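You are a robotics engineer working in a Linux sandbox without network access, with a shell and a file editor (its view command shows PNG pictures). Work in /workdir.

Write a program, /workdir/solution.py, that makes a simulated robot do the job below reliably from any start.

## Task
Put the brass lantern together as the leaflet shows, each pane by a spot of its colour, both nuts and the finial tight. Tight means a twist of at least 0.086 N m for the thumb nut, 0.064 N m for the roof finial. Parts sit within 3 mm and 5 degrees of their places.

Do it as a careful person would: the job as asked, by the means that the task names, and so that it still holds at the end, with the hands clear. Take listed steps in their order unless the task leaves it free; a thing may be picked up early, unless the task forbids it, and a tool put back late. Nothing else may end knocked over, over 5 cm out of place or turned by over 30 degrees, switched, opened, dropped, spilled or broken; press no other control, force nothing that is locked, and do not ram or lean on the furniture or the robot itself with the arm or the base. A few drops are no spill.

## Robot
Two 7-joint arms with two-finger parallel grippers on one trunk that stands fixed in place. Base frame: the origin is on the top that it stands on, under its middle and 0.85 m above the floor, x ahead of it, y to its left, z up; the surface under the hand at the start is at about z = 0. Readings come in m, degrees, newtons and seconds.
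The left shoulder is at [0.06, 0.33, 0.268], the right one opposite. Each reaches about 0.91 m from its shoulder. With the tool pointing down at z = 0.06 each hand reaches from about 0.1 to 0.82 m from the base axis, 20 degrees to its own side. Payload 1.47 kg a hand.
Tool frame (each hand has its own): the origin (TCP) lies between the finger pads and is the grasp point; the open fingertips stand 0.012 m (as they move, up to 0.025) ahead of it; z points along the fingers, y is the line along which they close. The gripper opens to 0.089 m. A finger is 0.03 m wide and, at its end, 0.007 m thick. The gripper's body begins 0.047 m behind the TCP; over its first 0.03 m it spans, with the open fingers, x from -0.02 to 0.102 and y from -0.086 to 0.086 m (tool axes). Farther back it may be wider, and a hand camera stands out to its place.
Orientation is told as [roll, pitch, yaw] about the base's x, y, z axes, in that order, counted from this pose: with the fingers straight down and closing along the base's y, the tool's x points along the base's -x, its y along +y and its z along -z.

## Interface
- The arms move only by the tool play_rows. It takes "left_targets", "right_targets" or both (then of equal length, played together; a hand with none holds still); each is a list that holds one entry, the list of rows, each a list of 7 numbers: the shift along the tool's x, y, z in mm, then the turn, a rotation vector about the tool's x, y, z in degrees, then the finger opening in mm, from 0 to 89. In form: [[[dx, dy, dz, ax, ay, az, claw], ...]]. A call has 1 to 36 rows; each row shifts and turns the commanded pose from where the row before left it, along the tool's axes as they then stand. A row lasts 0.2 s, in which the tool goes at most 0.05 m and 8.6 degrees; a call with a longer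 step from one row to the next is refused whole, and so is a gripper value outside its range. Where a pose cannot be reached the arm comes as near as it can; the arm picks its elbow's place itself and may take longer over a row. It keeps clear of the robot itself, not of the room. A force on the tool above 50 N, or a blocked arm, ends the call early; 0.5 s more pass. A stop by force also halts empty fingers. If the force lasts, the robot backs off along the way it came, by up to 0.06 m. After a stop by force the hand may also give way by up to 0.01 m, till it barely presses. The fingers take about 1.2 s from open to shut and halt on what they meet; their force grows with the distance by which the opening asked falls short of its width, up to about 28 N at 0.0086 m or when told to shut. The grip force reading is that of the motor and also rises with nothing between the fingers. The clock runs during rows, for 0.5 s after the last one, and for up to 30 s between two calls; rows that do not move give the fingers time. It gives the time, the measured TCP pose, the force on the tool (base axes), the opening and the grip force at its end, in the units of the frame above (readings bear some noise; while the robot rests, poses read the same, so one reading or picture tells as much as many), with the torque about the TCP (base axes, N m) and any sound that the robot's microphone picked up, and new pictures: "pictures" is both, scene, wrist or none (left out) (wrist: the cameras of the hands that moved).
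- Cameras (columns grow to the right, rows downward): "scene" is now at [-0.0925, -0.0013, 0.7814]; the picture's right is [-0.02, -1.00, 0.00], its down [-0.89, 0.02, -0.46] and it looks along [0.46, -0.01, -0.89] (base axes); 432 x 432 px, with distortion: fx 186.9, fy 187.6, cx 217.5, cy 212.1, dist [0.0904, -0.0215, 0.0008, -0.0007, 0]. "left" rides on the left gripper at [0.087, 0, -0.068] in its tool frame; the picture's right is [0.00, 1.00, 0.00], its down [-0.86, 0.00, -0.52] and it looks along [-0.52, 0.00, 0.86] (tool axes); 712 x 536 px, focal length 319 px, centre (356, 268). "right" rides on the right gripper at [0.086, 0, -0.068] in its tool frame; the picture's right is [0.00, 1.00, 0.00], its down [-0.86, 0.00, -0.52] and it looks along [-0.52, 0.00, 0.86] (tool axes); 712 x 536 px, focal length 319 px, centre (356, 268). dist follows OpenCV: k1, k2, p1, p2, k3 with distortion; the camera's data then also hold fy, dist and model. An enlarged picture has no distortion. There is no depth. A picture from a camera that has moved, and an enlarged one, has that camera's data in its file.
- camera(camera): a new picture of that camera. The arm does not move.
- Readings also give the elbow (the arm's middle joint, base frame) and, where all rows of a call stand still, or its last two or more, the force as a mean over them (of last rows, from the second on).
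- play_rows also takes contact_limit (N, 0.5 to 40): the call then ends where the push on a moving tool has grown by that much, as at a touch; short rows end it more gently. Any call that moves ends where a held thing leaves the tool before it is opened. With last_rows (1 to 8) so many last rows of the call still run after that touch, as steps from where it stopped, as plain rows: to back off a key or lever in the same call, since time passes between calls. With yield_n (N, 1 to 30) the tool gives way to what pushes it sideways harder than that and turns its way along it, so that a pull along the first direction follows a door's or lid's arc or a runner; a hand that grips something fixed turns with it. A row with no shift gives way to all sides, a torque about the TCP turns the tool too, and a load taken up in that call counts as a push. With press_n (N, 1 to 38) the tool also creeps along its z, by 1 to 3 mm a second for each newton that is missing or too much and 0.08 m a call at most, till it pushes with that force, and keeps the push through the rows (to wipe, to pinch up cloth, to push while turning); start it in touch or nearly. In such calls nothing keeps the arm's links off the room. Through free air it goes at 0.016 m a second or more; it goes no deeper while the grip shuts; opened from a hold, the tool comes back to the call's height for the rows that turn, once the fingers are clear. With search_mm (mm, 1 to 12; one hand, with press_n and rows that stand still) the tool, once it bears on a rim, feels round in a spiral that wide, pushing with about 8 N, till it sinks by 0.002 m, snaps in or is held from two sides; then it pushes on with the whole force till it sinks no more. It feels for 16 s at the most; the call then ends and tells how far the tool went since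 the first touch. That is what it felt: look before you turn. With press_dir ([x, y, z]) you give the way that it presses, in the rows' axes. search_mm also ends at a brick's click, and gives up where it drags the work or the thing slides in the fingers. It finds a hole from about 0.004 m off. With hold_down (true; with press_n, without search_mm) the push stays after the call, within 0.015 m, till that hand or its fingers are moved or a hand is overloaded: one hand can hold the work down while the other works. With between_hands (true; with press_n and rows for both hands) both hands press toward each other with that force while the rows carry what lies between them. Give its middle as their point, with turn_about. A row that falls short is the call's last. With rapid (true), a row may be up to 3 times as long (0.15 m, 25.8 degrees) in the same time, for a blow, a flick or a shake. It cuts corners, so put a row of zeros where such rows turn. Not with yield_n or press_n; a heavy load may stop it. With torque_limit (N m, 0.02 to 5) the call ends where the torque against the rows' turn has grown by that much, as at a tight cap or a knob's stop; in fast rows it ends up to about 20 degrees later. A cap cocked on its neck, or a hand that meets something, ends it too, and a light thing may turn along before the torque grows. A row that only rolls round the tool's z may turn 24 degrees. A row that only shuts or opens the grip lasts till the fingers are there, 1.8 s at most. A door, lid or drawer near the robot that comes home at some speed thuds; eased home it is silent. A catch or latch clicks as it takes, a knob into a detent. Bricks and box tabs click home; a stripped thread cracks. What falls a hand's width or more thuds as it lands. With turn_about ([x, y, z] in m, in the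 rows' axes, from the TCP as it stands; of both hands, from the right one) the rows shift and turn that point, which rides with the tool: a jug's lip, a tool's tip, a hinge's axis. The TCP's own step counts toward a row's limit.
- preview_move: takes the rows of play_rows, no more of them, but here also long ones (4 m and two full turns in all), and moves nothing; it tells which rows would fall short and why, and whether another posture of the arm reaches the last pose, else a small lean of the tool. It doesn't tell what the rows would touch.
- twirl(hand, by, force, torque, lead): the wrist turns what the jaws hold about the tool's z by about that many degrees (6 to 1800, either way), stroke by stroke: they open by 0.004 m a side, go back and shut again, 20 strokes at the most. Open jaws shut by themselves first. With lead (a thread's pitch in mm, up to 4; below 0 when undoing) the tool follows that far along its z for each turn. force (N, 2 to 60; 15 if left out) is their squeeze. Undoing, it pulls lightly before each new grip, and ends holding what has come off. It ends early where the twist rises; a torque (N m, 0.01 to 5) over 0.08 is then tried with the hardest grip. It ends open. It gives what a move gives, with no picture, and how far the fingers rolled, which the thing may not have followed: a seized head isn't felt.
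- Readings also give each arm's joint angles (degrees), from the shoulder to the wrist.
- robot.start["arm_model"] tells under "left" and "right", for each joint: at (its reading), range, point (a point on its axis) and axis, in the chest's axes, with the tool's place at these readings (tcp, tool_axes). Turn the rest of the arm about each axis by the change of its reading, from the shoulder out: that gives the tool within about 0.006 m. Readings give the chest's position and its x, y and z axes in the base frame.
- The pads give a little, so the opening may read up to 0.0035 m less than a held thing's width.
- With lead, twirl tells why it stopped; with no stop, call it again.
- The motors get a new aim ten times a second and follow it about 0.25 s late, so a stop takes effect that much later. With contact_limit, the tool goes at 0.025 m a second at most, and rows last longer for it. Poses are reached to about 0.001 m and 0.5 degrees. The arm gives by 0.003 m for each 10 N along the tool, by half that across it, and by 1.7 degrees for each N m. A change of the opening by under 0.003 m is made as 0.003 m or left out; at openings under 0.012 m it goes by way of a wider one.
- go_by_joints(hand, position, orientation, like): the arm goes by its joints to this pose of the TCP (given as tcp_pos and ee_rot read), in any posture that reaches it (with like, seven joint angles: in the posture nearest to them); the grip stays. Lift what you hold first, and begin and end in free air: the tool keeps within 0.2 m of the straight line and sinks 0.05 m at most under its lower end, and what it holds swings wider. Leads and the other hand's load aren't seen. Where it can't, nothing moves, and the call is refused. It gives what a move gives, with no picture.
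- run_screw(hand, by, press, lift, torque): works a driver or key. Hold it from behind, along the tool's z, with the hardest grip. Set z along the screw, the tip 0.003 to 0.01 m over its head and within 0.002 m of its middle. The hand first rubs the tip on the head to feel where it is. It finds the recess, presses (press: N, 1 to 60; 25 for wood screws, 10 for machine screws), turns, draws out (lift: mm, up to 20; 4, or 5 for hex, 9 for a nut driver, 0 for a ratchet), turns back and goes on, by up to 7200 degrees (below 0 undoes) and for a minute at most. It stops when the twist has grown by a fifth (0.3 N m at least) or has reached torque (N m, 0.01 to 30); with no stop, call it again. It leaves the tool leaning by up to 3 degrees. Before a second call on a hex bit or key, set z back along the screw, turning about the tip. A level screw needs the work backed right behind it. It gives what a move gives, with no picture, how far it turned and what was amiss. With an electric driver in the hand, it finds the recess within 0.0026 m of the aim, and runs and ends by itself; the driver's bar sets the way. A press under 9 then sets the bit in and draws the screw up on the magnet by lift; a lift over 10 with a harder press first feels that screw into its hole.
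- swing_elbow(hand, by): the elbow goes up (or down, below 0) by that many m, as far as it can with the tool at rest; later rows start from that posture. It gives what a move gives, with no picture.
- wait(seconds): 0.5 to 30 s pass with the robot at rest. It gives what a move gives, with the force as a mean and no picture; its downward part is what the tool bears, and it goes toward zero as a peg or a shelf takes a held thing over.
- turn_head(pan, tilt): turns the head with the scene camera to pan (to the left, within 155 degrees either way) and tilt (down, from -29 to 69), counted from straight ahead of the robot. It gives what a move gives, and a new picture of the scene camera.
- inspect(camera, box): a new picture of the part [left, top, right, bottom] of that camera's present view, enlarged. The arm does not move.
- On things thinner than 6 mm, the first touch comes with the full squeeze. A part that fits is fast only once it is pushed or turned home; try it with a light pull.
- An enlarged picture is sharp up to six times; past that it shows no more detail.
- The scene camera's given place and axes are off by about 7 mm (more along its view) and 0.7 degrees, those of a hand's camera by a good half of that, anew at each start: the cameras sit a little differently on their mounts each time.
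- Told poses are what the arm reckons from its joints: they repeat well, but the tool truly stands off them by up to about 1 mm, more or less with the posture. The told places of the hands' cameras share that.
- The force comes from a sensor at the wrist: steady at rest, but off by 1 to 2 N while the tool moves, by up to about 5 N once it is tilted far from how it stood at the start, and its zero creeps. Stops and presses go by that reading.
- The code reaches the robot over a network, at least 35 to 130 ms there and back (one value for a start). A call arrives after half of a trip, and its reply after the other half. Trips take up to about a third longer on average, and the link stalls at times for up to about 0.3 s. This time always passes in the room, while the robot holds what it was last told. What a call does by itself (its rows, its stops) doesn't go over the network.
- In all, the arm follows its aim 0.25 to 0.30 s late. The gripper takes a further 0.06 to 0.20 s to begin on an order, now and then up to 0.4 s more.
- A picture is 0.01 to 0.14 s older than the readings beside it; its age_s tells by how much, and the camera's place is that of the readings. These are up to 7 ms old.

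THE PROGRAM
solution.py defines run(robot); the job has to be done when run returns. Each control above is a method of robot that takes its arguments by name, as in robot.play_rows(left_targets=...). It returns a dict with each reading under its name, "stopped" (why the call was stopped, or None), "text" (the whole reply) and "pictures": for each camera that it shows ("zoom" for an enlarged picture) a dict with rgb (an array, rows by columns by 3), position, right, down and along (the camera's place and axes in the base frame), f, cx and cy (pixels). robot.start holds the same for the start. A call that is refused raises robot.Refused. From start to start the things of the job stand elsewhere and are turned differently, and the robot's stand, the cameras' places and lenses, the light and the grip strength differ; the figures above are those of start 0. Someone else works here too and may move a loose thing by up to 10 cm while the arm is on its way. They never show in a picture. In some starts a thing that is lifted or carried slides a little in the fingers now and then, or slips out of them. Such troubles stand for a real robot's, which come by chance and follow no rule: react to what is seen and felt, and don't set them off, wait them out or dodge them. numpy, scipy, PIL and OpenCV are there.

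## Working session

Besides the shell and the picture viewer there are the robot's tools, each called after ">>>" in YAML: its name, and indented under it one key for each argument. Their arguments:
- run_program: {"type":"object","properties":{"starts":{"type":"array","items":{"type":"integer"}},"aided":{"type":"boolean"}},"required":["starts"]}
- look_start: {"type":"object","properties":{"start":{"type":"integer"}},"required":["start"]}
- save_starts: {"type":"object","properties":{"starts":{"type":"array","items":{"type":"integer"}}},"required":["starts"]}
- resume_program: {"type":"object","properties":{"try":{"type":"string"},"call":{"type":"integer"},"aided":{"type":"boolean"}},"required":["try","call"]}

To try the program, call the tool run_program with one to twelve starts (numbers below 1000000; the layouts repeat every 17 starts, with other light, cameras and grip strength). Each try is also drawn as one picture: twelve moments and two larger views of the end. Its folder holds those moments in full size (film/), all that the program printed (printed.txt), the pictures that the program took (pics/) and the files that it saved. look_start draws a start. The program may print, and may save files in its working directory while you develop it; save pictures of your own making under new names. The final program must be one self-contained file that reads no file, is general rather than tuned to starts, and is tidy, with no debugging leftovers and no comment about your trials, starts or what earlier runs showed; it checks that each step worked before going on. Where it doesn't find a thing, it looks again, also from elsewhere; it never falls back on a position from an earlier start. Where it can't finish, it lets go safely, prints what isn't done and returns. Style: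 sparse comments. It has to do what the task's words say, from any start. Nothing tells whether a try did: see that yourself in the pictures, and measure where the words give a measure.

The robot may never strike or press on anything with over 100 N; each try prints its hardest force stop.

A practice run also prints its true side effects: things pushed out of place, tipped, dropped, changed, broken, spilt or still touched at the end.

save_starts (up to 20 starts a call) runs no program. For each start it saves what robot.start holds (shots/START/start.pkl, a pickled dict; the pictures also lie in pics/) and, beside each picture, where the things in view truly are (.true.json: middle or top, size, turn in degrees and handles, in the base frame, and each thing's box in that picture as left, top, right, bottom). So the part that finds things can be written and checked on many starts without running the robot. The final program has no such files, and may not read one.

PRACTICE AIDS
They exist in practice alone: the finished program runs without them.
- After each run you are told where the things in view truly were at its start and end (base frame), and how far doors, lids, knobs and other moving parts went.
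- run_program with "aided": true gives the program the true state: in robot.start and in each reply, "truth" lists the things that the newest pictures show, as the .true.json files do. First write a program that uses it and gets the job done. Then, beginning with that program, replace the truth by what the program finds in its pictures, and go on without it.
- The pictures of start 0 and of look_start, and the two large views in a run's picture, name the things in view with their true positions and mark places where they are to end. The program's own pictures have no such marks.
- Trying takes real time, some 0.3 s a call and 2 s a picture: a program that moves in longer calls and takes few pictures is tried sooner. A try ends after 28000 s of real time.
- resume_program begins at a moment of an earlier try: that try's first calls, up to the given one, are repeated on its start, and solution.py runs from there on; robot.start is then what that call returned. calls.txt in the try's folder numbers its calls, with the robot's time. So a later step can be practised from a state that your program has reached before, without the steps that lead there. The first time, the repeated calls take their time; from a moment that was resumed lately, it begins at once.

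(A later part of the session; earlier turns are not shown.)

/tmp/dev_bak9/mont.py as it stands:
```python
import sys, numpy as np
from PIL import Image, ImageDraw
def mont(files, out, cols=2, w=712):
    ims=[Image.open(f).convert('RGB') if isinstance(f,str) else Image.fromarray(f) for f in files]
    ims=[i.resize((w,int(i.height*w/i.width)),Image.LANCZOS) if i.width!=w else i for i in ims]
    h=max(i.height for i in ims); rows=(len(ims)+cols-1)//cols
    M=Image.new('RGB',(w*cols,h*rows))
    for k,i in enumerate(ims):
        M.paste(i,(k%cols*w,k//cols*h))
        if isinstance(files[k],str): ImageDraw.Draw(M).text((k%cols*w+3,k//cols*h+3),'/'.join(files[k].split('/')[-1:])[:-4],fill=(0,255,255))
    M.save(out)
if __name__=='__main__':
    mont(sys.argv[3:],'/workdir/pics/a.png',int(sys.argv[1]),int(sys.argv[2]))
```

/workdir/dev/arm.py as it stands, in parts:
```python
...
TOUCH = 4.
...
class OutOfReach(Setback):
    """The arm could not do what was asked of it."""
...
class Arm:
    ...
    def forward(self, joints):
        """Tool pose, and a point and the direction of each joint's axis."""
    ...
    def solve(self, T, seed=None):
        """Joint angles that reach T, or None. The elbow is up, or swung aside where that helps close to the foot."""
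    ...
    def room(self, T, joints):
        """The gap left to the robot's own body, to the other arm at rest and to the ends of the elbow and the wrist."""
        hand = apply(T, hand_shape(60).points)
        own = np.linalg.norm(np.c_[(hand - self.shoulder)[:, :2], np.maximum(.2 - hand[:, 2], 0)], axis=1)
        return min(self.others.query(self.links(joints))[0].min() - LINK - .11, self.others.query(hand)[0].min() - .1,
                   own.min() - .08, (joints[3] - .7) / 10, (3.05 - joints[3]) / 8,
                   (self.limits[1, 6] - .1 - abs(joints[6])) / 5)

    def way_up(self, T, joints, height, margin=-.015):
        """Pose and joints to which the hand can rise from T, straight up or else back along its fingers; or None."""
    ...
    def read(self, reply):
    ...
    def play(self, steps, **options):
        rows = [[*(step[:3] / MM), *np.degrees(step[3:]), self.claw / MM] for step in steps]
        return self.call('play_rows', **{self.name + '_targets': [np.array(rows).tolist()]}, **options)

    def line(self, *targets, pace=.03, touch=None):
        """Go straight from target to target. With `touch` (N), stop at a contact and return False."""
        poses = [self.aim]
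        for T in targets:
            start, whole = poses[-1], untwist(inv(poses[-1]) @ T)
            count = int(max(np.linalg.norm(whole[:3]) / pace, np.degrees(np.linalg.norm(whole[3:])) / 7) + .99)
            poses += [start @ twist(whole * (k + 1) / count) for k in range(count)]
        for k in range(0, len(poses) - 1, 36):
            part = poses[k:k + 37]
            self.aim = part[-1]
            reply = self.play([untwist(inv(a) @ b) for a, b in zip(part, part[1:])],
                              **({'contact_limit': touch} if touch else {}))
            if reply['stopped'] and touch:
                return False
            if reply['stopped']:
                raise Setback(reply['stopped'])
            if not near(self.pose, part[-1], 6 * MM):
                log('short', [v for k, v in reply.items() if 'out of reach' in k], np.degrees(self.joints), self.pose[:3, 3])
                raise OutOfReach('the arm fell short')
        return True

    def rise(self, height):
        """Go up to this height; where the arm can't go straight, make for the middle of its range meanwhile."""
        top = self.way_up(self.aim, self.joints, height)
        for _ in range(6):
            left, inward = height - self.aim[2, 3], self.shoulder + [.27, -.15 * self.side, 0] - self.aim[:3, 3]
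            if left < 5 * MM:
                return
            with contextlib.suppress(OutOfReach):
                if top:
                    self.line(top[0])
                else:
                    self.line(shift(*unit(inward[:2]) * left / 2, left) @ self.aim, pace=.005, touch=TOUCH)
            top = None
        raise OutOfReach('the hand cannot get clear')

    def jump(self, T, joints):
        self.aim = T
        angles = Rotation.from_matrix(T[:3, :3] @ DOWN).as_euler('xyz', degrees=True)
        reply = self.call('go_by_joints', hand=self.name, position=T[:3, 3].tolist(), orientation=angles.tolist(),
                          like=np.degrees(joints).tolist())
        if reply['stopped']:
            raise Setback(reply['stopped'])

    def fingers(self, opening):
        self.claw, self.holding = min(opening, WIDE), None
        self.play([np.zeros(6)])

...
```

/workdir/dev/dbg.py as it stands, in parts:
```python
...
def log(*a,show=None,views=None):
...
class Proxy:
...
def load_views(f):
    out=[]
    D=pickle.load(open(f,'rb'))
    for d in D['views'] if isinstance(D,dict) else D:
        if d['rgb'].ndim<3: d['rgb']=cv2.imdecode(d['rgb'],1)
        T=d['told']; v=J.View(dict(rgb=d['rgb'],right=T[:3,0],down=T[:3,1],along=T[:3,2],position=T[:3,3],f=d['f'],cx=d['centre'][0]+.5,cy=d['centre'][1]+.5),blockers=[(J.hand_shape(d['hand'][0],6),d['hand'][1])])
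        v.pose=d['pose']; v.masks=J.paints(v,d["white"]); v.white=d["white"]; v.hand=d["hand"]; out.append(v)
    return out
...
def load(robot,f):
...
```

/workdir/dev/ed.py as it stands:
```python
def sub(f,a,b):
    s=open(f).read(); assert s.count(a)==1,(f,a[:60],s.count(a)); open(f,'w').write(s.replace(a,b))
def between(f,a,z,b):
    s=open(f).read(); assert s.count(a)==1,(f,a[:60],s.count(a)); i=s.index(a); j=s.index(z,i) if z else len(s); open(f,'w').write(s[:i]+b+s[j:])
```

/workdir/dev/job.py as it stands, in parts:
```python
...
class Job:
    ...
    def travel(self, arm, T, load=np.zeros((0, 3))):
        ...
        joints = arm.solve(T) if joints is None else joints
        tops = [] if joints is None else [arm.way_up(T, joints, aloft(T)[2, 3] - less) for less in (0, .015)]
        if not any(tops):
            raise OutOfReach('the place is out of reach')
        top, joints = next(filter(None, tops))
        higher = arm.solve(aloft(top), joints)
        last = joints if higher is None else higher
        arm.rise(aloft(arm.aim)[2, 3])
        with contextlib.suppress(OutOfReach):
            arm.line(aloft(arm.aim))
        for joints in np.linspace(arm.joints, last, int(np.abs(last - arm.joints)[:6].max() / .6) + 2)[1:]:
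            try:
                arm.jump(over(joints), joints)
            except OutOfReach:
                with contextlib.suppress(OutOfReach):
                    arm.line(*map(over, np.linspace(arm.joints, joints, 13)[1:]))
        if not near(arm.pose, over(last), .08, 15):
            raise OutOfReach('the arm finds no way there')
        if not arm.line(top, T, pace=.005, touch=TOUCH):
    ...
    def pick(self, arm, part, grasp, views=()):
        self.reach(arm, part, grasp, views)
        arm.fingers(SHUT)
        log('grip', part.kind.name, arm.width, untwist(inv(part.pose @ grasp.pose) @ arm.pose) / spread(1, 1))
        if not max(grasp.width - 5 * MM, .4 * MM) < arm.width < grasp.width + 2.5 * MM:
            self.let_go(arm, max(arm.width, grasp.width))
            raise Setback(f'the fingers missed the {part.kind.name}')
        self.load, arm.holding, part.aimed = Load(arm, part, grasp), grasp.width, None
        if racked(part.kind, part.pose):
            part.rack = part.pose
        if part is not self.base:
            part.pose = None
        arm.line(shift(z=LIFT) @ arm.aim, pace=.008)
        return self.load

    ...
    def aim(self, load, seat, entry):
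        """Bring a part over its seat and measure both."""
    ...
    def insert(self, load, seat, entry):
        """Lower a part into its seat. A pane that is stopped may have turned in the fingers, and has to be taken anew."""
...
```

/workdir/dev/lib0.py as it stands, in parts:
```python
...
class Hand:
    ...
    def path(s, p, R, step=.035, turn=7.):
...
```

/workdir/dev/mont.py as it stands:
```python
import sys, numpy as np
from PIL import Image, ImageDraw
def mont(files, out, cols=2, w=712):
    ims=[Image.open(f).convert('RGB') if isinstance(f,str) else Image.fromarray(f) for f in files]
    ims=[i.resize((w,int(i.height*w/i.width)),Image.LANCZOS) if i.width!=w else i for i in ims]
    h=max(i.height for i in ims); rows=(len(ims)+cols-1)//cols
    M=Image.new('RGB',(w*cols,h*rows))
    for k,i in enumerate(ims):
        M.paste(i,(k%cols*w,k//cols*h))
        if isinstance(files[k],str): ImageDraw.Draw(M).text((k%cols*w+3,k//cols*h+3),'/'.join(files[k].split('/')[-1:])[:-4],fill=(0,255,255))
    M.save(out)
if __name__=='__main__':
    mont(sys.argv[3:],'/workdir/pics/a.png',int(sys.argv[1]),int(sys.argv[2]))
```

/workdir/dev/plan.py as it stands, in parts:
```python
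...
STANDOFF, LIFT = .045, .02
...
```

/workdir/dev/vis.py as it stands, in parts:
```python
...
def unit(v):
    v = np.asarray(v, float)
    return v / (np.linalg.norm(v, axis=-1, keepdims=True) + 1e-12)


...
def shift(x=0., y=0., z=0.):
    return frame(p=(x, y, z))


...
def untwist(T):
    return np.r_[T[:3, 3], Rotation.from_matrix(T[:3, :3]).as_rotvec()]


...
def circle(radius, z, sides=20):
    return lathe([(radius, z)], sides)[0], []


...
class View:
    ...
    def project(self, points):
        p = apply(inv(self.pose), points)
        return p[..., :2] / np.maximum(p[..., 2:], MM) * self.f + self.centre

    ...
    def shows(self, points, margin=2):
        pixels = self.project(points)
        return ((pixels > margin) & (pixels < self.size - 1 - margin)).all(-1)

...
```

View /workdir/runs/037_start53/pics/688_zoom.png

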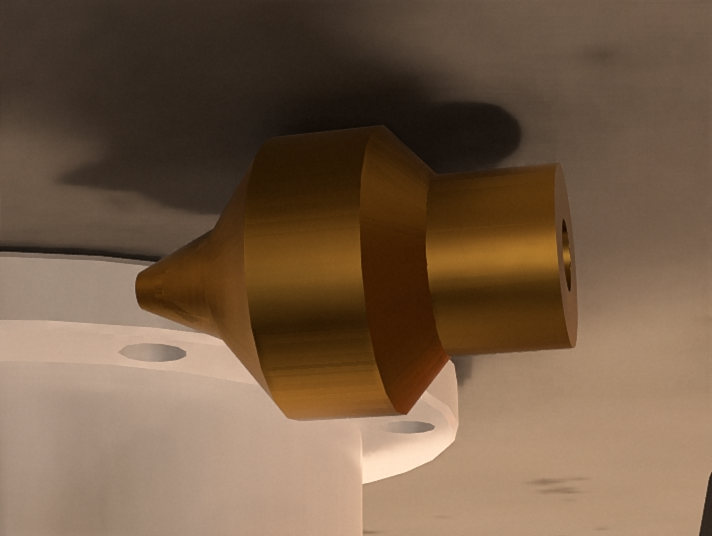

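```bash
cd /workdir/dev; cat > t_x.py <<'EOT'
from dbg import *
from job import *
del print
class R: Refused=Exception; start=pickle.load(open('/workdir/shots/53/start.pkl','rb'))
arm=Arm(R,'right')
P,j,w=pickle.load(open('/workdir/runs/039_start53/st.pkl','rb'))
T=P@shift(z=.04)
for name,Q in [('T',T),('45',P@shift(z=.045)),('45-x4',P@shift(-.004,0,.045)),('45-x8',P@shift(-.008,0,.045))]+[('up%d'%h,shift(z=h/1000)@T) for h in (5,10,20,40,60,80,120,160,200)]:
    q=arm.solve(Q,j); 
    if q is None: print(name,None); continue
    _,pts,_=arm.forward(q); print(name,np.degrees(q).round(1),(pts[5]-arm.shoulder).round(3),np.linalg.norm(pts[5]-arm.shoulder).round(4),round(arm.room(Q,q),4))
print(np.degrees(arm.limits))
EOT
python t_x.py; grep -n twirl /workdir/runs/037_start61/calls.txt; grep -h "short" /workdir/runs/03[0-6]*/log.txt | cut -c1-260 | head -20
```

```text
T [ 68.8  -8.    0.8 168.8  -8.   58.9  -4.4] [ 0.069  0.185 -0.001] 0.1971 0.013
45 [ 68.6  -7.4   0.8 169.4  -8.3  57.7  -4.2] [ 0.068  0.182 -0.004] 0.194 0.0117
45-x4 [ 68.5  -8.7   0.8 170.   -8.3  58.5  -4.4] [ 0.067  0.179 -0.002] 0.1909 0.0104
45-x8 [ 68.3 -10.1   0.9 170.6  -8.2  59.2  -4.6] [0.067 0.176 0.001] 0.1878 0.0091
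up5 [ 68.9  -9.4   0.8 168.8  -7.8  60.3  -4.6] [0.068 0.185 0.004] 0.1971 0.013
up10 [ 68.9 -10.8   0.9 168.8  -7.6  61.8  -4.8] [0.068 0.185 0.009] 0.1972 0.0131
up20 [ 69.  -13.6   0.9 168.6  -7.3  64.7  -5.2] [0.067 0.185 0.019] 0.1979 0.0134
up40 [ 69.2 -18.8   1.  168.1  -6.7  70.3  -5.9] [0.067 0.185 0.039] 0.2007 0.0145
up60 [ 69.4 -23.4   1.  167.2  -6.3  75.8  -6.6] [0.066 0.185 0.059] 0.2055 0.0166
up80 [ 69.5 -27.4   1.1 165.9  -6.1  81.1  -7.1] [0.065 0.186 0.079] 0.212 0.0193
up120 [ 69.7 -33.8   1.2 162.5  -5.8  90.8  -8.1] [0.064 0.186 0.119] 0.2298 0.0078
up160 [ 69.9 -37.9   1.1 158.   -5.7  99.5  -8.9] [0.063 0.186 0.159] 0.2528 -0.0105
up200 [ 70.1 -40.4   1.1 152.7  -5.8 107.2  -9.6] [0.062 0.187 0.199] 0.2796 -0.0123
[[-170.9893 -111.9893 -170.9893    1.0107 -170.9893  -90.9893 -170.9893]
 [ 170.9893  113.9893  170.9893  176.9893  170.9893  173.9893  170.9893]]
571:571 1148.5 s twirl
572:572 1209.8 s twirl
573:573 1240.1 s twirl
608:608 1312.8 s twirl
686:686 1538.0 s twirl
687:687 1598.8 s twirl
688:688 1636.3 s twirl
742:742 1801.8 s twirl
743:743 1867.3 s twirl
744:744 1904.1 s twirl
670/1621 short [row 8 (row 8: the arm would meet the robot's body; short by 0.004 m and 0.0 degrees)] [42.7 -20.7 -3.0 172.7 7.9 59.6 -148.7] [0.1273 -0.2371 0.0459] 
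670 setback: the arm fell short
671/1622 short [row 1 (row 1: the arm would meet the robot's body; short by 0.008 m and 0.0 degrees)] [74.6 -33.4 -42.1 171.8 -13.0 66.9 -130.7] [0.1271 -0.2374 0.0667] 
714/1720 short [row 10 (row 10: the arm would meet the robot's body; short by 0.004 m and 0.0 degrees)] [37.3 -19.8 2.9 173.0 9.6 58.2 29.5] [0.1301 -0.2392 0.0410] 
714 setback: the arm fell short
715/1722 short [row 1 (row 1: the arm would meet the robot's body; short by 0.006 m and 0.0 degrees)] [64.8 -29.5 -30.2 172.2 -6.6 64.9 43.5] [0.1303 -0.2380 0.0637] 
757/1808 short [row 8 (row 8: the arm would meet the robot's body; short by 0.003 m and 0.0 degrees)] [42.5 -20.4 -2.9 172.7 7.8 59.3 -148.5] [0.1280 -0.2378 0.0446] 
757 setback: the arm fell short
758/1810 short [row 2 (row 2: the arm would meet the robot's body; short by 0.021 m and 0.0 degrees)] [4.0 -37.2 40.6 169.8 26.9 77.1 -166.0] [0.1279 -0.2375 0.0822] 
560/1117 short [row 5 (row 5: the arm would meet the robot's body; short by 0.009 m and 0.0 degrees)] [76.1 16.8 9.6 138.9 -117.3 43.6 153.0] [0.1920 0.1519 0.0618] 
117/252 short [] [52.3 -19.0 1.6 147.7 0.8 50.3 -105.7] [0.2661 -0.0467 0.1631] 
117 setback: the arm fell short
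118/256 short [] [43.5 4.9 -9.3 123.8 5.9 59.5 -127.8] [0.4095 -0.0729 0.1478] 
118 setback: the arm fell short
134/272 short [] [42.9 3.6 -8.0 122.8 6.8 60.3 -128.2] [0.4093 -0.0621 0.1629] 
134 setback: the arm fell short
997/2167 short [row 5 (row 5: the arm would meet the robot's body; short by 0.009 m and 0.0 degrees)] [76.2 16.7 9.7 139.0 -117.0 44.0 152.7] [0.1929 0.1510 0.0623] 
1120/2587 short [] [33.2 -20.7 0.1 138.3 -0.3 62.0 -139.4] [0.3637 -0.1320 0.2243] 
78/196 short [] [-5.2 -13.5 -4.1 163.8 25.3 33.6 -119.6] [0.3460 0.3412 0.0586] 
78 setback: the arm fell short 
```

```bash
cd /workdir/runs; grep -B14 -A8 "78/196 short" 036_start43/log.txt | cut -c1-260; echo; grep -l "117/252 short\|1120/2587 short" */log.txt;  grep -h -B5 -A3 "117/252 short\|1120/2587 short" */log.txt | cut -c1-220
```

```text
43/76 calib right [1.3 0.1 -0.4 0.2 -0.2 -0.1] [0.2236 0.0234 0.0120] [0.73 0.7 0.74 0.7] 0.423 
60/107 calib left [0.1 -3.7 -7.0 0.4 0.2 0.1] [0.2249 0.0239 0.0121] [0.69 0.7 0.69 0.72] 1.755 
60/107 search [('roof', ([0.409, -0.333, 0.047], 7, 41)) ('cup', ([0.443, -0.136, 0.015], 86, -3)) ('finial', ([0.213, -0.348, 0.025], 91, 10)) ('nut', ([0.334, -0.036, 0.023], 87, -15)) ('nut', ([0.31, -0.182, 0.023], 87, -1))] 
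60/107 board [0.2933 0.0165] [0.1203 0.3670] [blue red green blue red green] 
S60
62/131 sight nut [0.3336 -0.0362 0.0230] d [-0.0004 -0.0005 -0.0000] tilt 86.86 0.7969 0.9654 #1
64/135 sight nut [0.3340 -0.0363 0.0226] d [0.0004 -0.0001 -0.0005] tilt 86.9 0.7849 0.9087 #2
64/135 plan move nut left None [-0.3011 0.0762 -0.9505] [0.3430 0.3525 0.0224] [-0.0 -1.0 0.0] 21.12 
68/175 sight nut [0.3339 -0.0363 0.0225] d [-0.0001 0.0000 -0.0001] tilt 86.91 0.7607 0.9734 #3
71/181 grip nut 0.0208 [1.4 0.4 0.0 -0.0 -0.1 -0.2] 
77/194 hold nut [-0.7 -0.9 -0.1 -0.4 0.3 1.4] 0.578 0.0208 #4
78/196 short [] [-5.2 -13.5 -4.1 163.8 25.3 33.6 -119.6] [0.3460 0.3412 0.0586] 
78 setback: the arm fell short 
79/198   stop play_rows stopped in row 1 (left hand): the held thing left the tool; the commanded pose is now the measured one 
101/234 search [('nut', ([0.347, 0.361, 0.025], 2, 105))] 
S101
101/234 plan base right [0.2933 0.0089 0.0120] 
107/252 sight base [0.2237 0.0238 0.0747] d [-0.0011 0.0000 -0.0002] tilt 0.03806 0.7139 0.9487 #5
110/258 grip base 0.006 [0.2 -0.2 -0.3 0.1 -0.0 0.0] 
113/262 hold base [-0.1 1.0 0.4 1.6 -0.0 0.3] 0.6692 0.0065 #6

032_start28/log.txt
036_start40/log.txt
108/241 hold base [0.9 0.3 10.5 1.3 -0.2 7.3] 0.09883 0.0061 #4
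110/245 lowered [0.5 0.1 -22.1] 22.05 [1.8 -0.8 -3.3] 
112/247 lowered [0.3 0.3 -22.6] 22.55 [2.1 -0.1 -3.2] 
114/249 lowered [0.4 0.4 -22.8] 22.75 [0.1 -0.5 -1.8] 
116/250 hold base [0.1 0.4 8.4 1.4 -0.3 -7.6] 0.09272 0.0061 #5
117/252 short [] [52.3 -19.0 1.6 147.7 0.8 50.3 -105.7] [0.2661 -0.0467 0.1631] 
117 setback: the arm fell short
118/256 short [] [43.5 4.9 -9.3 123.8 5.9 59.5 -127.8] [0.4095 -0.0729 0.1478] 
118 setback: the arm fell short
--
1099/2547 plan seat finial right -7 165 cost 2.335 tilt 0.0001146 
1113/2575 sight finial [0.3628 -0.1327 0.0344] d [-0.0002 0.0008 0.0000] tilt 0.5031 0.6641 0.8952 #123
1116/2581 grip finial 0.0284 [-0.4 -0.2 0.4 0.2 0.0 0.2] 
1118/2583   stop play_rows stopped in row 1 (right hand): the held thing left the tool; the commanded pose is now the measured one 
1118 setback: the part slipped out of the fingers 
1120/2587 short [] [33.2 -20.7 0.1 138.3 -0.3 62.0 -139.4] [0.3637 -0.1320 0.2243] 
1149/2631 search [('finial', ([0.342, -0.169, 0.028], 129, -110))] 
S1149
1153/2643 sight finial [0.3428 -0.1690 0.0269] d [0.0005 -0.0002 -0.0010] tilt 128.1 0.7338 0.9595 #124
```

```bash
cd /workdir/dev; cat > t_x.py <<'EOT'
from dbg import *
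from job import *
del print
v=load_views('/workdir/runs/036_start43/o004.pkl')[0]
T=v.hand[1]; print(T.round(3)); print('cam',v.eye)
D=pickle.load(open('/workdir/runs/036_start43/o004.pkl','rb'))
for n,p,s in D['before']:
    if p is not None and p[1,3]>.2: print(n,p[:3,3].round(3))
class R: Refused=Exception; start=pickle.load(open('/workdir/runs/036_start43/state0060.pkl','rb'))['start']
arm=Arm(R,'left'); j=np.radians([-5.2,-13.5,-4.1,163.8,25.3,33.6,-119.6]); P,pts,ax=arm.forward(j); print(P.round(3)); print(pts.round(3)); print(arm.room(P,j))
EOT
python t_x.py; sed -n '74,82p' /workdir/runs/036_start43/calls.txt; python mont.py 2 500 /workdir/runs/036_start43/o004.jpg $(ls /workdir/runs/036_start43/film/* | sed -n 3p)
```

```text
[[-0.002 -1.    -0.     0.343]
 [-0.966  0.002 -0.257  0.342]
 [ 0.257  0.    -0.966  0.083]
 [ 0.     0.     0.     1.   ]]
cam [0.3439 0.2711 0.1761]
column [0.257 0.256 0.012]
candle [0.212 0.201 0.012]
column [0.207 0.347 0.012]
column [0.257 0.301 0.012]
column [0.207 0.256 0.012]
column [0.207 0.301 0.012]
column [0.257 0.347 0.012]
[[ 0.02  -1.     0.018  0.346]
 [-0.967 -0.024 -0.253  0.341]
 [ 0.253 -0.013 -0.967  0.059]
 [ 0.     0.     0.     1.   ]]
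[[ 0.06   0.33   0.268]
 [ 0.06   0.33   0.268]
 [-0.008  0.324  0.553]
 [ 0.042  0.332  0.565]
 [ 0.276  0.366  0.306]
 [ 0.276  0.366  0.306]
 [ 0.344  0.379  0.203]]
0.023893835654160978
74 186.7 s go_by_joints
75 188.3 s go_by_joints
76 194.2 s play_rows
77 194.3 s inspect
78 196.5 s play_rows
79 197.5 s play_rows
80 198.9 s play_rows
81 200.6 s play_rows
82 203.8 s go_by_joints
```

View /workdir/pics/a.png

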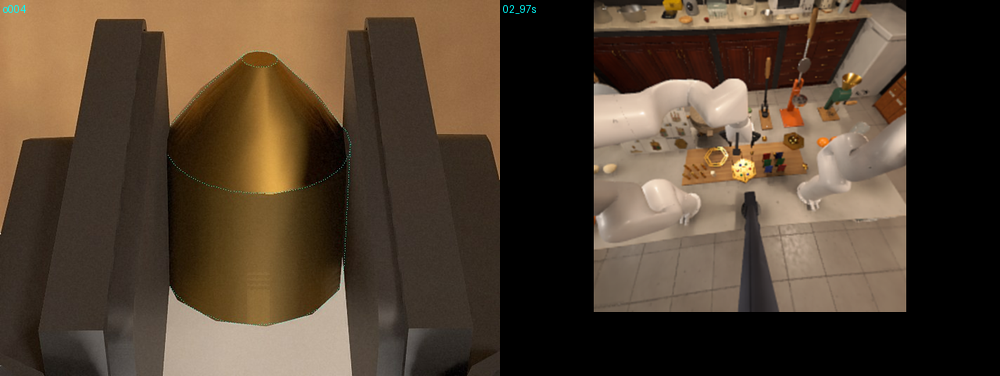

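```bash
cd /workdir/dev; cat > t_x.py <<'EOT'
from dbg import *
from job import *
from mont import mont
del print
ims=[]
for f in ('views0060','views0101'):
  for v in load_views('/workdir/runs/036_start43/%s.pkl'%f):
    p=np.array([.345,.35,.02])
    if v.shows(p):
        x,y=v.project(p).astype(int); im=np.pad(v.rgb,((130,130),(130,130),(0,0)))[y:y+260,x:x+260].copy(); cv2.circle(im,(130,130),2,(0,255,255),-1); ims.append(im)
mont(ims,'/workdir/pics/a.png',2,520)
EOT
python t_x.py
```

```text
(no output)
```

View /workdir/pics/a.png

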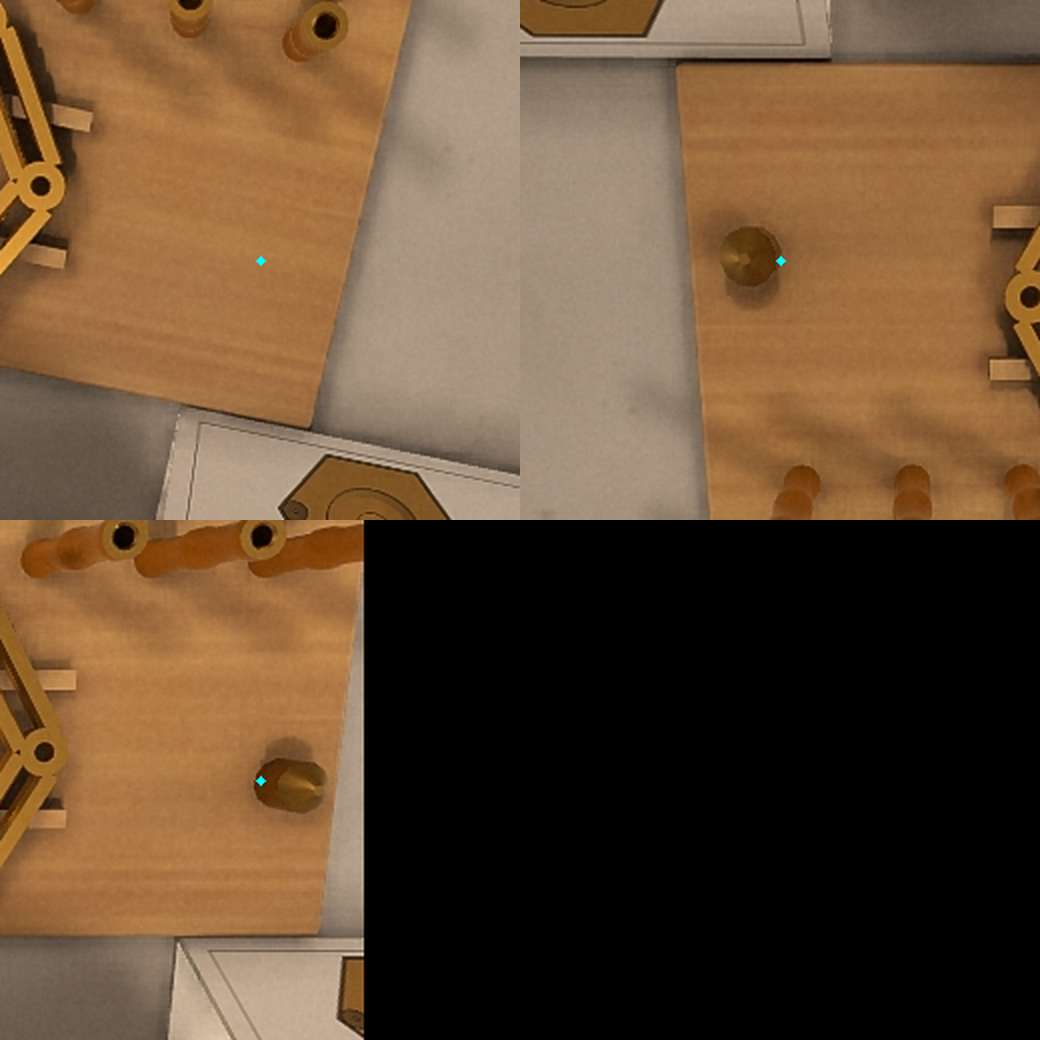

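```bash
cd /workdir; cat > solution.py <<'EOT'
import sys; sys.path.insert(0,'/workdir/dev')
from dbg import *
from job import *
del print
def run(robot):
    now=robot.start; robot.start=pickle.load(open('/workdir/runs/036_start43/state0060.pkl','rb'))['start']
    arm=Arm(robot,'left'); arm.aim=np.eye(4)
    r=robot.wait(seconds=.5); arm.read(r); arm.claw=0
    print(arm.pose[:3,3], np.degrees(arm.joints), arm.width,arm.force)
    for k in range(7):
        T=shift(z=-.005)@arm.aim; step=untwist(inv(arm.aim)@T); arm.aim=T
        r=arm.play([step])
        print(k,arm.pose[:3,3],np.degrees(arm.joints),arm.force,r['left_moment'],r['stopped'],{k:v for k,v in r.items() if not k.startswith(('left','right','chest','head','text','pict','stopped'))})
        if np.linalg.norm(arm.force)>12: break
    for cam in ('scene','left'): cv2.imwrite('x_%s.png'%cam,np.asarray(robot.camera(camera=cam)['pictures'][cam]['rgb'])[...,::-1])
    r=robot.inspect(camera='scene',box=[60,130,200,270]); cv2.imwrite('x_zoom.png',np.asarray(r['pictures']['zoom']['rgb'])[...,::-1])
EOT
```

```text
(no output)
```

>>> resume_program:
  try: "036_start43"
  call: 77

```text
start 43: the program ran to its end; ended at 202 s after 11 calls; force stops 0; side effects: lantern nut is still touched; picture: runs/040_start43/film.png
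truly, at the start (base frame, m): lantern base middle [0.224, 0.023, 0.075], turned -176.0 degrees; candle cup middle [0.443, -0.136, 0.016], turned 96.0 degrees; short candle middle [0.212, 0.2, 0.037], turned -90.0 degrees; lantern column middle [0.207, 0.345, 0.05], turned -90.0 degrees; lantern column middle [0.207, 0.3, 0.05], turned -90.0 degrees; lantern column middle [0.207, 0.255, 0.05], turned -90.0 degrees; lantern column middle [0.257, 0.345, 0.05], turned -90.0 degrees; lantern column middle [0.257, 0.3, 0.05], turned -90.0 degrees; lantern column middle [0.257, 0.255, 0.05], turned -90.0 degrees; slotted crown middle [0.332, 0.19, 0.024], turned -90.0 degrees; red pane middle [0.198, -0.195, 0.059], turned -90.0 degrees; green pane middle [0.238, -0.12, 0.059], turned -90.0 degrees; blue pane middle [0.278, -0.195, 0.059], turned -90.0 degrees; red pane middle [0.278, -0.12, 0.059], turned -90.0 degrees; green pane middle [0.238, -0.195, 0.059], turned -90.0 degrees; blue pane middle [0.198, -0.12, 0.059], turned -90.0 degrees
truly, at the end (base frame, m): lantern base middle [0.224, 0.023, 0.075], turned -176.0 degrees; candle cup middle [0.443, -0.136, 0.016], turned 96.0 degrees; short candle middle [0.212, 0.2, 0.037], turned -90.0 degrees; lantern column middle [0.207, 0.345, 0.05], turned -90.0 degrees; lantern column middle [0.207, 0.3, 0.05], turned -90.0 degrees; lantern column middle [0.207, 0.255, 0.05], turned -90.0 degrees; lantern column middle [0.257, 0.345, 0.05], turned -90.0 degrees; lantern column middle [0.257, 0.3, 0.05], turned -90.0 degrees; lantern column middle [0.257, 0.255, 0.05], turned -90.0 degrees; slotted crown middle [0.332, 0.19, 0.024], turned -90.0 degrees; red pane middle [0.198, -0.195, 0.059], turned -90.0 degrees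; green pane middle [0.238, -0.12, 0.059], turned -90.0 degrees; blue pane middle [0.278, -0.195, 0.059], turned -90.0 degrees; red pane middle [0.278, -0.12, 0.059], turned -90.0 degrees; green pane middle [0.238, -0.195, 0.059], turned -90.0 degrees; blue pane middle [0.198, -0.12, 0.059], turned -90.0 degrees
[0.3429 0.342  0.0827] [  -7.3  -18.6   -3.6  162.7   21.    40.6 -117.4] 0.0208 [ 0.6  0.3 -0.8]
0 [0.3429 0.3419 0.0773] [  -6.9  -17.6   -3.8  162.9   21.6   39.4 -117.9] [ 0.7 -0.1 -0.8] [0.0, 0.1, -0.04] None {'t': 196.3}
1 [0.3433 0.3419 0.0721] [  -6.6  -16.4   -3.9  163.1   22.3   38.2 -118.6] [ 0.7  0.2 -0.8] [-0.04, 0.1, -0.02] None {'t': 197.2}
2 [0.3429 0.3421 0.0677] [  -6.3  -15.5   -4.1  163.3   22.9   37.2 -119.3] [ 0.8  0.2 -1. ] [-0.05, 0.11, -0.03] None {'t': 198.1}
3 [0.3432 0.3422 0.0628] [  -5.9  -14.3   -4.3  163.3   23.6   36.  -119.9] [ 0.2  0.2 -0.3] [-0.03, 0.02, -0.02] None {'t': 198.9}
4 [0.3434 0.342  0.0636] [  -5.9  -14.5   -4.2  163.3   23.5   36.2 -119.8] [ 0.7 -0.1  0.2] [-0.03, 0.12, -0.03] stopped in row 1 (left hand): the held thing left the tool; the commanded pose is now the measured one {'t': 199.7}
5 [0.3451 0.3415 0.0609] [  -5.6  -13.6   -4.3  163.1   24.2   35.4 -120.3] [ 0.2 -2.1  4.6] [-0.04, 0.12, -0.03] None {'t': 200.5}
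6 [0.3455 0.3423 0.057 ] [  -5.3  -12.7   -4.5  163.2   24.9   34.4 -121.1] [ 0.6 -3.   9.4] [-0.04, 0.14, -0.02] None {'t': 201.4}
```

```bash
cd /workdir/dev; python - <<'EOT'
from ed import *
between('arm.py','    def rise(self, height):','    def jump(','''    def rise(self, height):
        """Go up to this height; where the arm can't go straight, back out along the fingers or make for its mid range."""
        for attempt in range(12):
            left, inward = height - self.aim[2, 3], self.shoulder + [.27, -.15 * self.side, 0] - self.aim[:3, 3]
            if left < 5 * MM:
                return
            detours = self.aim @ shift(z=-min(left, .05)), shift(*unit(inward[:2]) * left / 2, left) @ self.aim
            with contextlib.suppress(OutOfReach):
                if attempt % 3:
                    self.line(detours[attempt % 3 - 1], pace=.005, touch=TOUCH)
                elif top := self.way_up(self.aim, self.joints, height):
                    self.line(top[0])
        raise OutOfReach('the hand cannot get clear')

''')
sub('job.py','''        arm.line(shift(z=LIFT) @ arm.aim, pace=.008)
        return self.load''','''        with contextlib.suppress(OutOfReach):
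            arm.line(shift(z=LIFT) @ arm.aim, pace=.008)
        return self.load''')
sub('arm.py',"log('short', [v for k, v in reply.items() if 'out of reach' in k], np.degrees(self.joints), self.pose[:3, 3])","log('short', [(k, v) for k, v in reply.items() if not k.startswith(('left_', 'right_', 'chest', 'head', 'text', 'pict', 'stopped', 't'))], np.degrees(self.joints), self.pose[:3, 3], part[-1][:3, 3], self.force)")
EOT
cd /workdir; cat > solution.py <<'EOT'
import sys; sys.path.insert(0,'/workdir/dev')
from dbg import *
from job import *
del print
def run(robot):
    robot.start=pickle.load(open('/workdir/shots/53/start.pkl','rb'))
    arm=Arm(Proxy(robot),'right'); arm.aim=np.eye(4)
    r=robot.wait(seconds=.5); arm.read(r); arm.claw=arm.width+.0013
    arm.line(arm.aim@shift(z=.04),pace=.004,touch=TOUCH)
    arm.fingers(0); print(arm.width,arm.pose[:3,3],np.degrees(arm.joints)); arm.holding=arm.width
    for d in ([0,0,1],[0,.3,1],[0,.6,1],[.5,0,1]):
        s=arm.aim[:3,:3].T@np.array(d)*4
        print(d,robot.preview_move(right_targets=[[[*s.tolist(),0,0,0,0]]*30])['text'][:200])
    with contextlib.suppress(OutOfReach): arm.line(shift(z=LIFT) @ arm.aim, pace=.008)
    print(arm.width,arm.pose[:3,3],np.degrees(arm.joints))
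    arm.rise(.28)
    print(arm.width,arm.pose[:3,3],np.degrees(arm.joints)); print(open('log.txt').read())
EOT
```

```text
(no output)
```

>>> resume_program:
  try: "037_start53"
  call: 629

```text
start 53: the program ran to its end; ended at 1596 s after 12 calls; force stops 0; side effects: lantern finial is still touched; picture: runs/041_start53/film.png
truly, at the start (base frame, m): lantern base middle [0.292, 0.015, 0.075], turned -90.0 degrees; candle cup middle [0.212, 0.14, 0.024], turned -90.0 degrees; short candle middle [0.325, 0.379, 0.037], turned -147.0 degrees; lantern column middle [0.207, 0.345, 0.05], turned -90.0 degrees; lantern column middle [0.207, 0.3, 0.05], turned -90.0 degrees; lantern column middle [0.207, 0.255, 0.05], turned -90.0 degrees; lantern column middle [0.257, 0.345, 0.05], turned -90.0 degrees; lantern column middle [0.257, 0.3, 0.05], turned -90.0 degrees; lantern column middle [0.257, 0.255, 0.05], turned -90.0 degrees; slotted crown middle [0.332, 0.19, 0.024], turned -90.0 degrees; red pane middle [0.198, -0.195, 0.059], turned -90.0 degrees; green pane middle [0.238, -0.12, 0.059], turned -90.0 degrees; blue pane middle [0.278, -0.195, 0.059], turned -90.0 degrees; red pane middle [0.278, -0.12, 0.059], turned -90.0 degrees; green pane middle [0.238, -0.195, 0.059], turned -90.0 degrees; blue pane middle [0.198, -0.12, 0.059], turned -90.0 degrees
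truly, at the end (base frame, m): lantern base middle [0.292, 0.015, 0.075], turned -90.0 degrees; lantern column middle [0.235, 0.048, 0.065], turned -138.0 degrees; lantern column middle [0.234, -0.018, 0.065], turned -131.0 degrees; slotted crown middle [0.292, 0.015, 0.107], turned -90.0 degrees; red pane middle [0.236, 0.015, 0.075], turned 90.0 degrees; lantern roof middle [0.292, 0.015, 0.148], turned 90.0 degrees; thumb nut middle [0.292, -0.051, 0.138], turned 75.0 degrees; thumb nut middle [0.292, 0.081, 0.138], turned -57.0 degrees; roof finial middle [0.223, -0.194, 0.265], turned 92.0 degrees; lantern board middle [0.292, 0.015, 0.013], turned -90.0 degrees; orange half middle [0.295, -0.525, 0.019], turned 84.0 degrees
truly, parts that move: olive pitter plunger slides from 0 (shut) to 44 (open) mm: -0 at the start, -0 to -0 on the way, -0 at the end
0.0452 [ 0.1183 -0.2456  0.0291] [ 65.3  -7.8   4.3 168.8  -7.6  58.7  -4.9]
[0, 0, 1] right hand would fall short: row 3, 4, 5, 6, 7, 8, 9, 10, 11, 12, 13, 14, 15, 16, 17, 18, 19, 20, 21, 22, 23, 24, 25, 26, 27, 28, 29, 30 (row 3: the arm would meet the robot's body; short by 0.004 m a
[0, 0.3, 1] right hand would fall short: row 4, 5, 6, 7, 8, 9, 10, 11, 12, 13, 14, 15, 16, 17, 18, 19, 20, 21, 22, 23, 24, 25, 26, 27, 28, 29, 30 (row 4: the arm would meet the robot's body; short by 0.004 m and 
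[0, 0.6, 1] every row is in reach
[0.5, 0, 1] right hand would fall short: row 3, 4, 5, 6, 7, 8, 9, 10, 11, 12, 13, 14, 15, 16, 17, 18, 19, 20, 21, 22, 23, 24, 25, 26, 27, 28, 29, 30 (row 3: the arm would meet the robot's body; short by 0.004 m a
0.0452 [ 0.1184 -0.2458  0.0361] [ 65.4  -9.8   4.3 168.8  -7.2  60.7  -5.3]
0.0452 [ 0.224  -0.1955  0.2795] [ 60.3 -22.   -2.2 132.1 -15.3 107.3 -21.5]
3/1582 short [('right hand out of reach, approached as far as the arm can', "row 2 (row 2: the arm would meet the robot's body; short by 0.007 m and 0.0 degrees)") ("right joints allow a turn about the tool's z of", [30.0, 0.0])] [65.4 -9.8 4.3 168.8 -7.2 60.7 -5.3] [0.1184 -0.2458 0.0361] [0.1176 -0.2453 0.0497] [-0.6000 -0.1000 0.1000] 
4/1583 short [('right hand out of reach, approached as far as the arm can', "row 1 (row 1: the arm would meet the robot's body; short by 0.027 m and 0.0 degrees)") ("right joints allow a turn about the tool's z of", [30.0, 0.0])] [65.4 -9.8 4.3 168.8 -7.2 60.7 -5.3] [0.1183 -0.2459 0.0360] [0.1184 -0.2458 0.2800] [-0.6000 -0.2000 -0.1000]
```

```bash
cd /workdir/runs; for d in 03[0-6]_start*; do grep -h "search.*pane\|CHAOS.*pane" $d/log.txt | awk -v d=$d 'NR>0{print d, $0}' | grep -v "'roof', (.*'finial'" | cut -c1-210; done | head -70
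```

```text
031_start3 465/872 search [('blue pane', ([0.198, -0.071, 0.059], 2, 90))] 
032_start30 375/719 search [('red pane', ([0.207, 0.024, 0.015], 88, -82))] 
032_start30 494/929 search [('blue pane', ([0.199, -0.22, 0.058], 3, 90))] 
033_start33 380/724 search [('red pane', ([0.276, -0.206, 0.059], 0, 91))] 
033_start34 385/688 search [('green pane', ([0.237, -0.122, 0.058], 0, 91))] 
033_start35 448/802 search [('blue pane', None)] 
033_start35 664/1173 search [('blue pane', None)] 
033_start35 697/1233 search [('blue pane', None)] 
033_start35 730/1290 search [('blue pane', None)] 
033_start35 763/1350 search [('blue pane', None)] 
033_start35 796/1408 search [('blue pane', None)] 
033_start35 830/1469 search [('blue pane', None)] 
033_start35 863/1527 search [('blue pane', None)] 
033_start35 896/1588 search [('blue pane', None)] 
033_start45 481/856 search [('blue pane', ([0.337, -0.208, 0.019], 90, -108))] 
036_start38 409/880 CHAOS drop red pane 0.1 
036_start38 440/930 search [('red pane', None) ('finial', ([0.148, -0.401, 0.015], 94, -4))] 
036_start38 503/1047 search [('red pane', ([0.273, -0.077, 0.044], 74, 101))] 
036_start38 565/1162 search [('red pane', None)] 
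036_start38 581/1194 CHAOS drop green pane 0.06 
036_start38 614/1246 search [('red pane', ([0.274, -0.077, 0.035], 89, 53)) ('green pane', ([0.23, -0.118, 0.044], 50, -92))] 
036_start38 671/1373 search [('red pane', None)] 
036_start38 797/1617 search [('red pane', ([0.275, -0.075, 0.047], 70, 95)) ('green pane', ([0.157, -0.197, 0.018], 74, 89))] 
036_start38 880/1800 search [('red pane', None)] 
036_start38 946/1922 search [('red pane', ([0.274, -0.08, 0.043], 75, 102))] 
036_start38 1008/2034 search [('red pane', None)] 
036_start38 1077/2160 search [('red pane', ([0.274, -0.079, 0.044], 74, 102))] 
036_start40 353/688 CHAOS drop blue pane 0.12 
036_start40 378/729 search [('blue pane', ([0.352, -0.195, 0.013], 90, 100))] 
036_start40 472/897 CHAOS drop red pane 0.1 
036_start40 499/942 search [('red pane', ([0.197, -0.166, 0.059], 0, 89))] 
036_start40 566/1078 search [('roof', ([0.425, -0.37, 0.045], 6, 7)) ('blue pane', ([0.366, -0.192, 0.012], 89, 95))] 
036_start42 406/752 search [('blue pane', ([0.196, -0.121, 0.059], 2, 90))] 
036_start42 422/785 CHAOS drop blue pane 0.12 
036_start42 453/836 search [('blue pane', ([0.202, -0.044, 0.034], 90, 139))] 
036_start43 549/1143 search [('blue pane', ([0.198, -0.118, 0.062], 1, -91))] 
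036_start43 617/1270 search [('green pane', ([0.235, -0.194, 0.059], 5, 91))] 
036_start47 385/732 CHAOS drop red pane 0.12 
036_start47 410/771 search [('red pane', ([0.29, -0.219, 0.026], 74, -90))] 
036_start48 378/714 search [('roof', ([0.408, -0.479, 0.043], 6, -44)) ('blue pane', ([0.279, -0.294, 0.059], 4, 90))] grep: 030_start1/log.txt: No such file or directory
grep: 030_start3/log.txt: No such file or directory
grep: 030_start4/log.txt: No such file or directory
grep: 030_start5/log.txt: No such file or directory
grep: 030_start6/log.txt: No such file or directory
grep: 030_start9/log.txt: No such file or directory
```

```bash
cd /workdir/runs; for d in 03[0-6]_start*; do grep -B1 -h "slipped out" $d/log.txt | grep -c setback | tr '\n' ' '; grep -B6 "slipped out" $d/log.txt | grep -E "grip|CHAOS" | awk '{printf "%s%s ", ($2=="CHAOS"?"*":""), ($2=="CHAOS"?"":$3)}'; echo $d; done
```

```text
0 030_start1
0 030_start3
0 030_start4
0 030_start5
0 030_start6
0 030_start9
1 blue 031_start3
0 032_start19
0 032_start24
0 032_start25
0 032_start27
2 base 032_start28
0 032_start29
3 red blue nut 032_start30
0 032_start31
0 033_start32
3 column red nut 033_start33
2 cup green 033_start34
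2 column 033_start35
0 033_start37
0 033_start39
2 column crown 033_start44
0 033_start45
0 034_start34
2 column * column * 035_start0
3 cup * column column * 035_start1
3 cup * base * column * 035_start12
4 cup * cup * cup * candle * 035_start2
4 cup column * column * crown * 035_start3
3 column * column crown * 035_start7
2 red * green * 036_start38
7 blue * red * blue nut * nut nut finial 036_start40
3 blue blue * nut * 036_start42
6 column column blue green roof * finial * 036_start43
2 red * nut * 036_start47
3 column blue roof * 036_start48grep: 030_start1/log.txt: No such file or directory
grep: 030_start1/log.txt: No such file or directory
grep: 030_start3/log.txt: No such file or directory
grep: 030_start3/log.txt: No such file or directory
grep: 030_start4/log.txt: No such file or directory
grep: 030_start4/log.txt: No such file or directory
grep: 030_start5/log.txt: No such file or directory
grep: 030_start5/log.txt: No such file or directory
grep: 030_start6/log.txt: No such file or directory
grep: 030_start6/log.txt: No such file or directory
grep: 030_start9/log.txt: No such file or directory
grep: 030_start9/log.txt: No such file or directory
```

```bash
cd /workdir/dev; cat > crops.py <<'EOT'
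"""crops.py DIR x y z half views..: crops of overview pictures round a point"""
from dbg import *
from job import *
from mont import mont
del print
ims=[]; d=sys.argv[1]; p=np.array(list(map(float,sys.argv[2:5]))); h=int(sys.argv[5])
for f in sys.argv[6:]:
  for v in load_views('/workdir/runs/%s/views%04d.pkl'%(d,int(f))):
    if v.shows(p):
        x,y=v.project(p).astype(int); im=np.pad(v.rgb,((h,h),(h,h),(0,0)))[y:y+2*h,x:x+2*h].copy(); cv2.circle(im,(h,h),1,(0,255,255),-1); ims.append((255*(im/255.)**.75).astype(np.uint8))
mont(ims,'/workdir/pics/a.png',3,400)
EOT
python crops.py 036_start38 .274 -.078 .04 130 440 503 797
```

```text
(no output)
```

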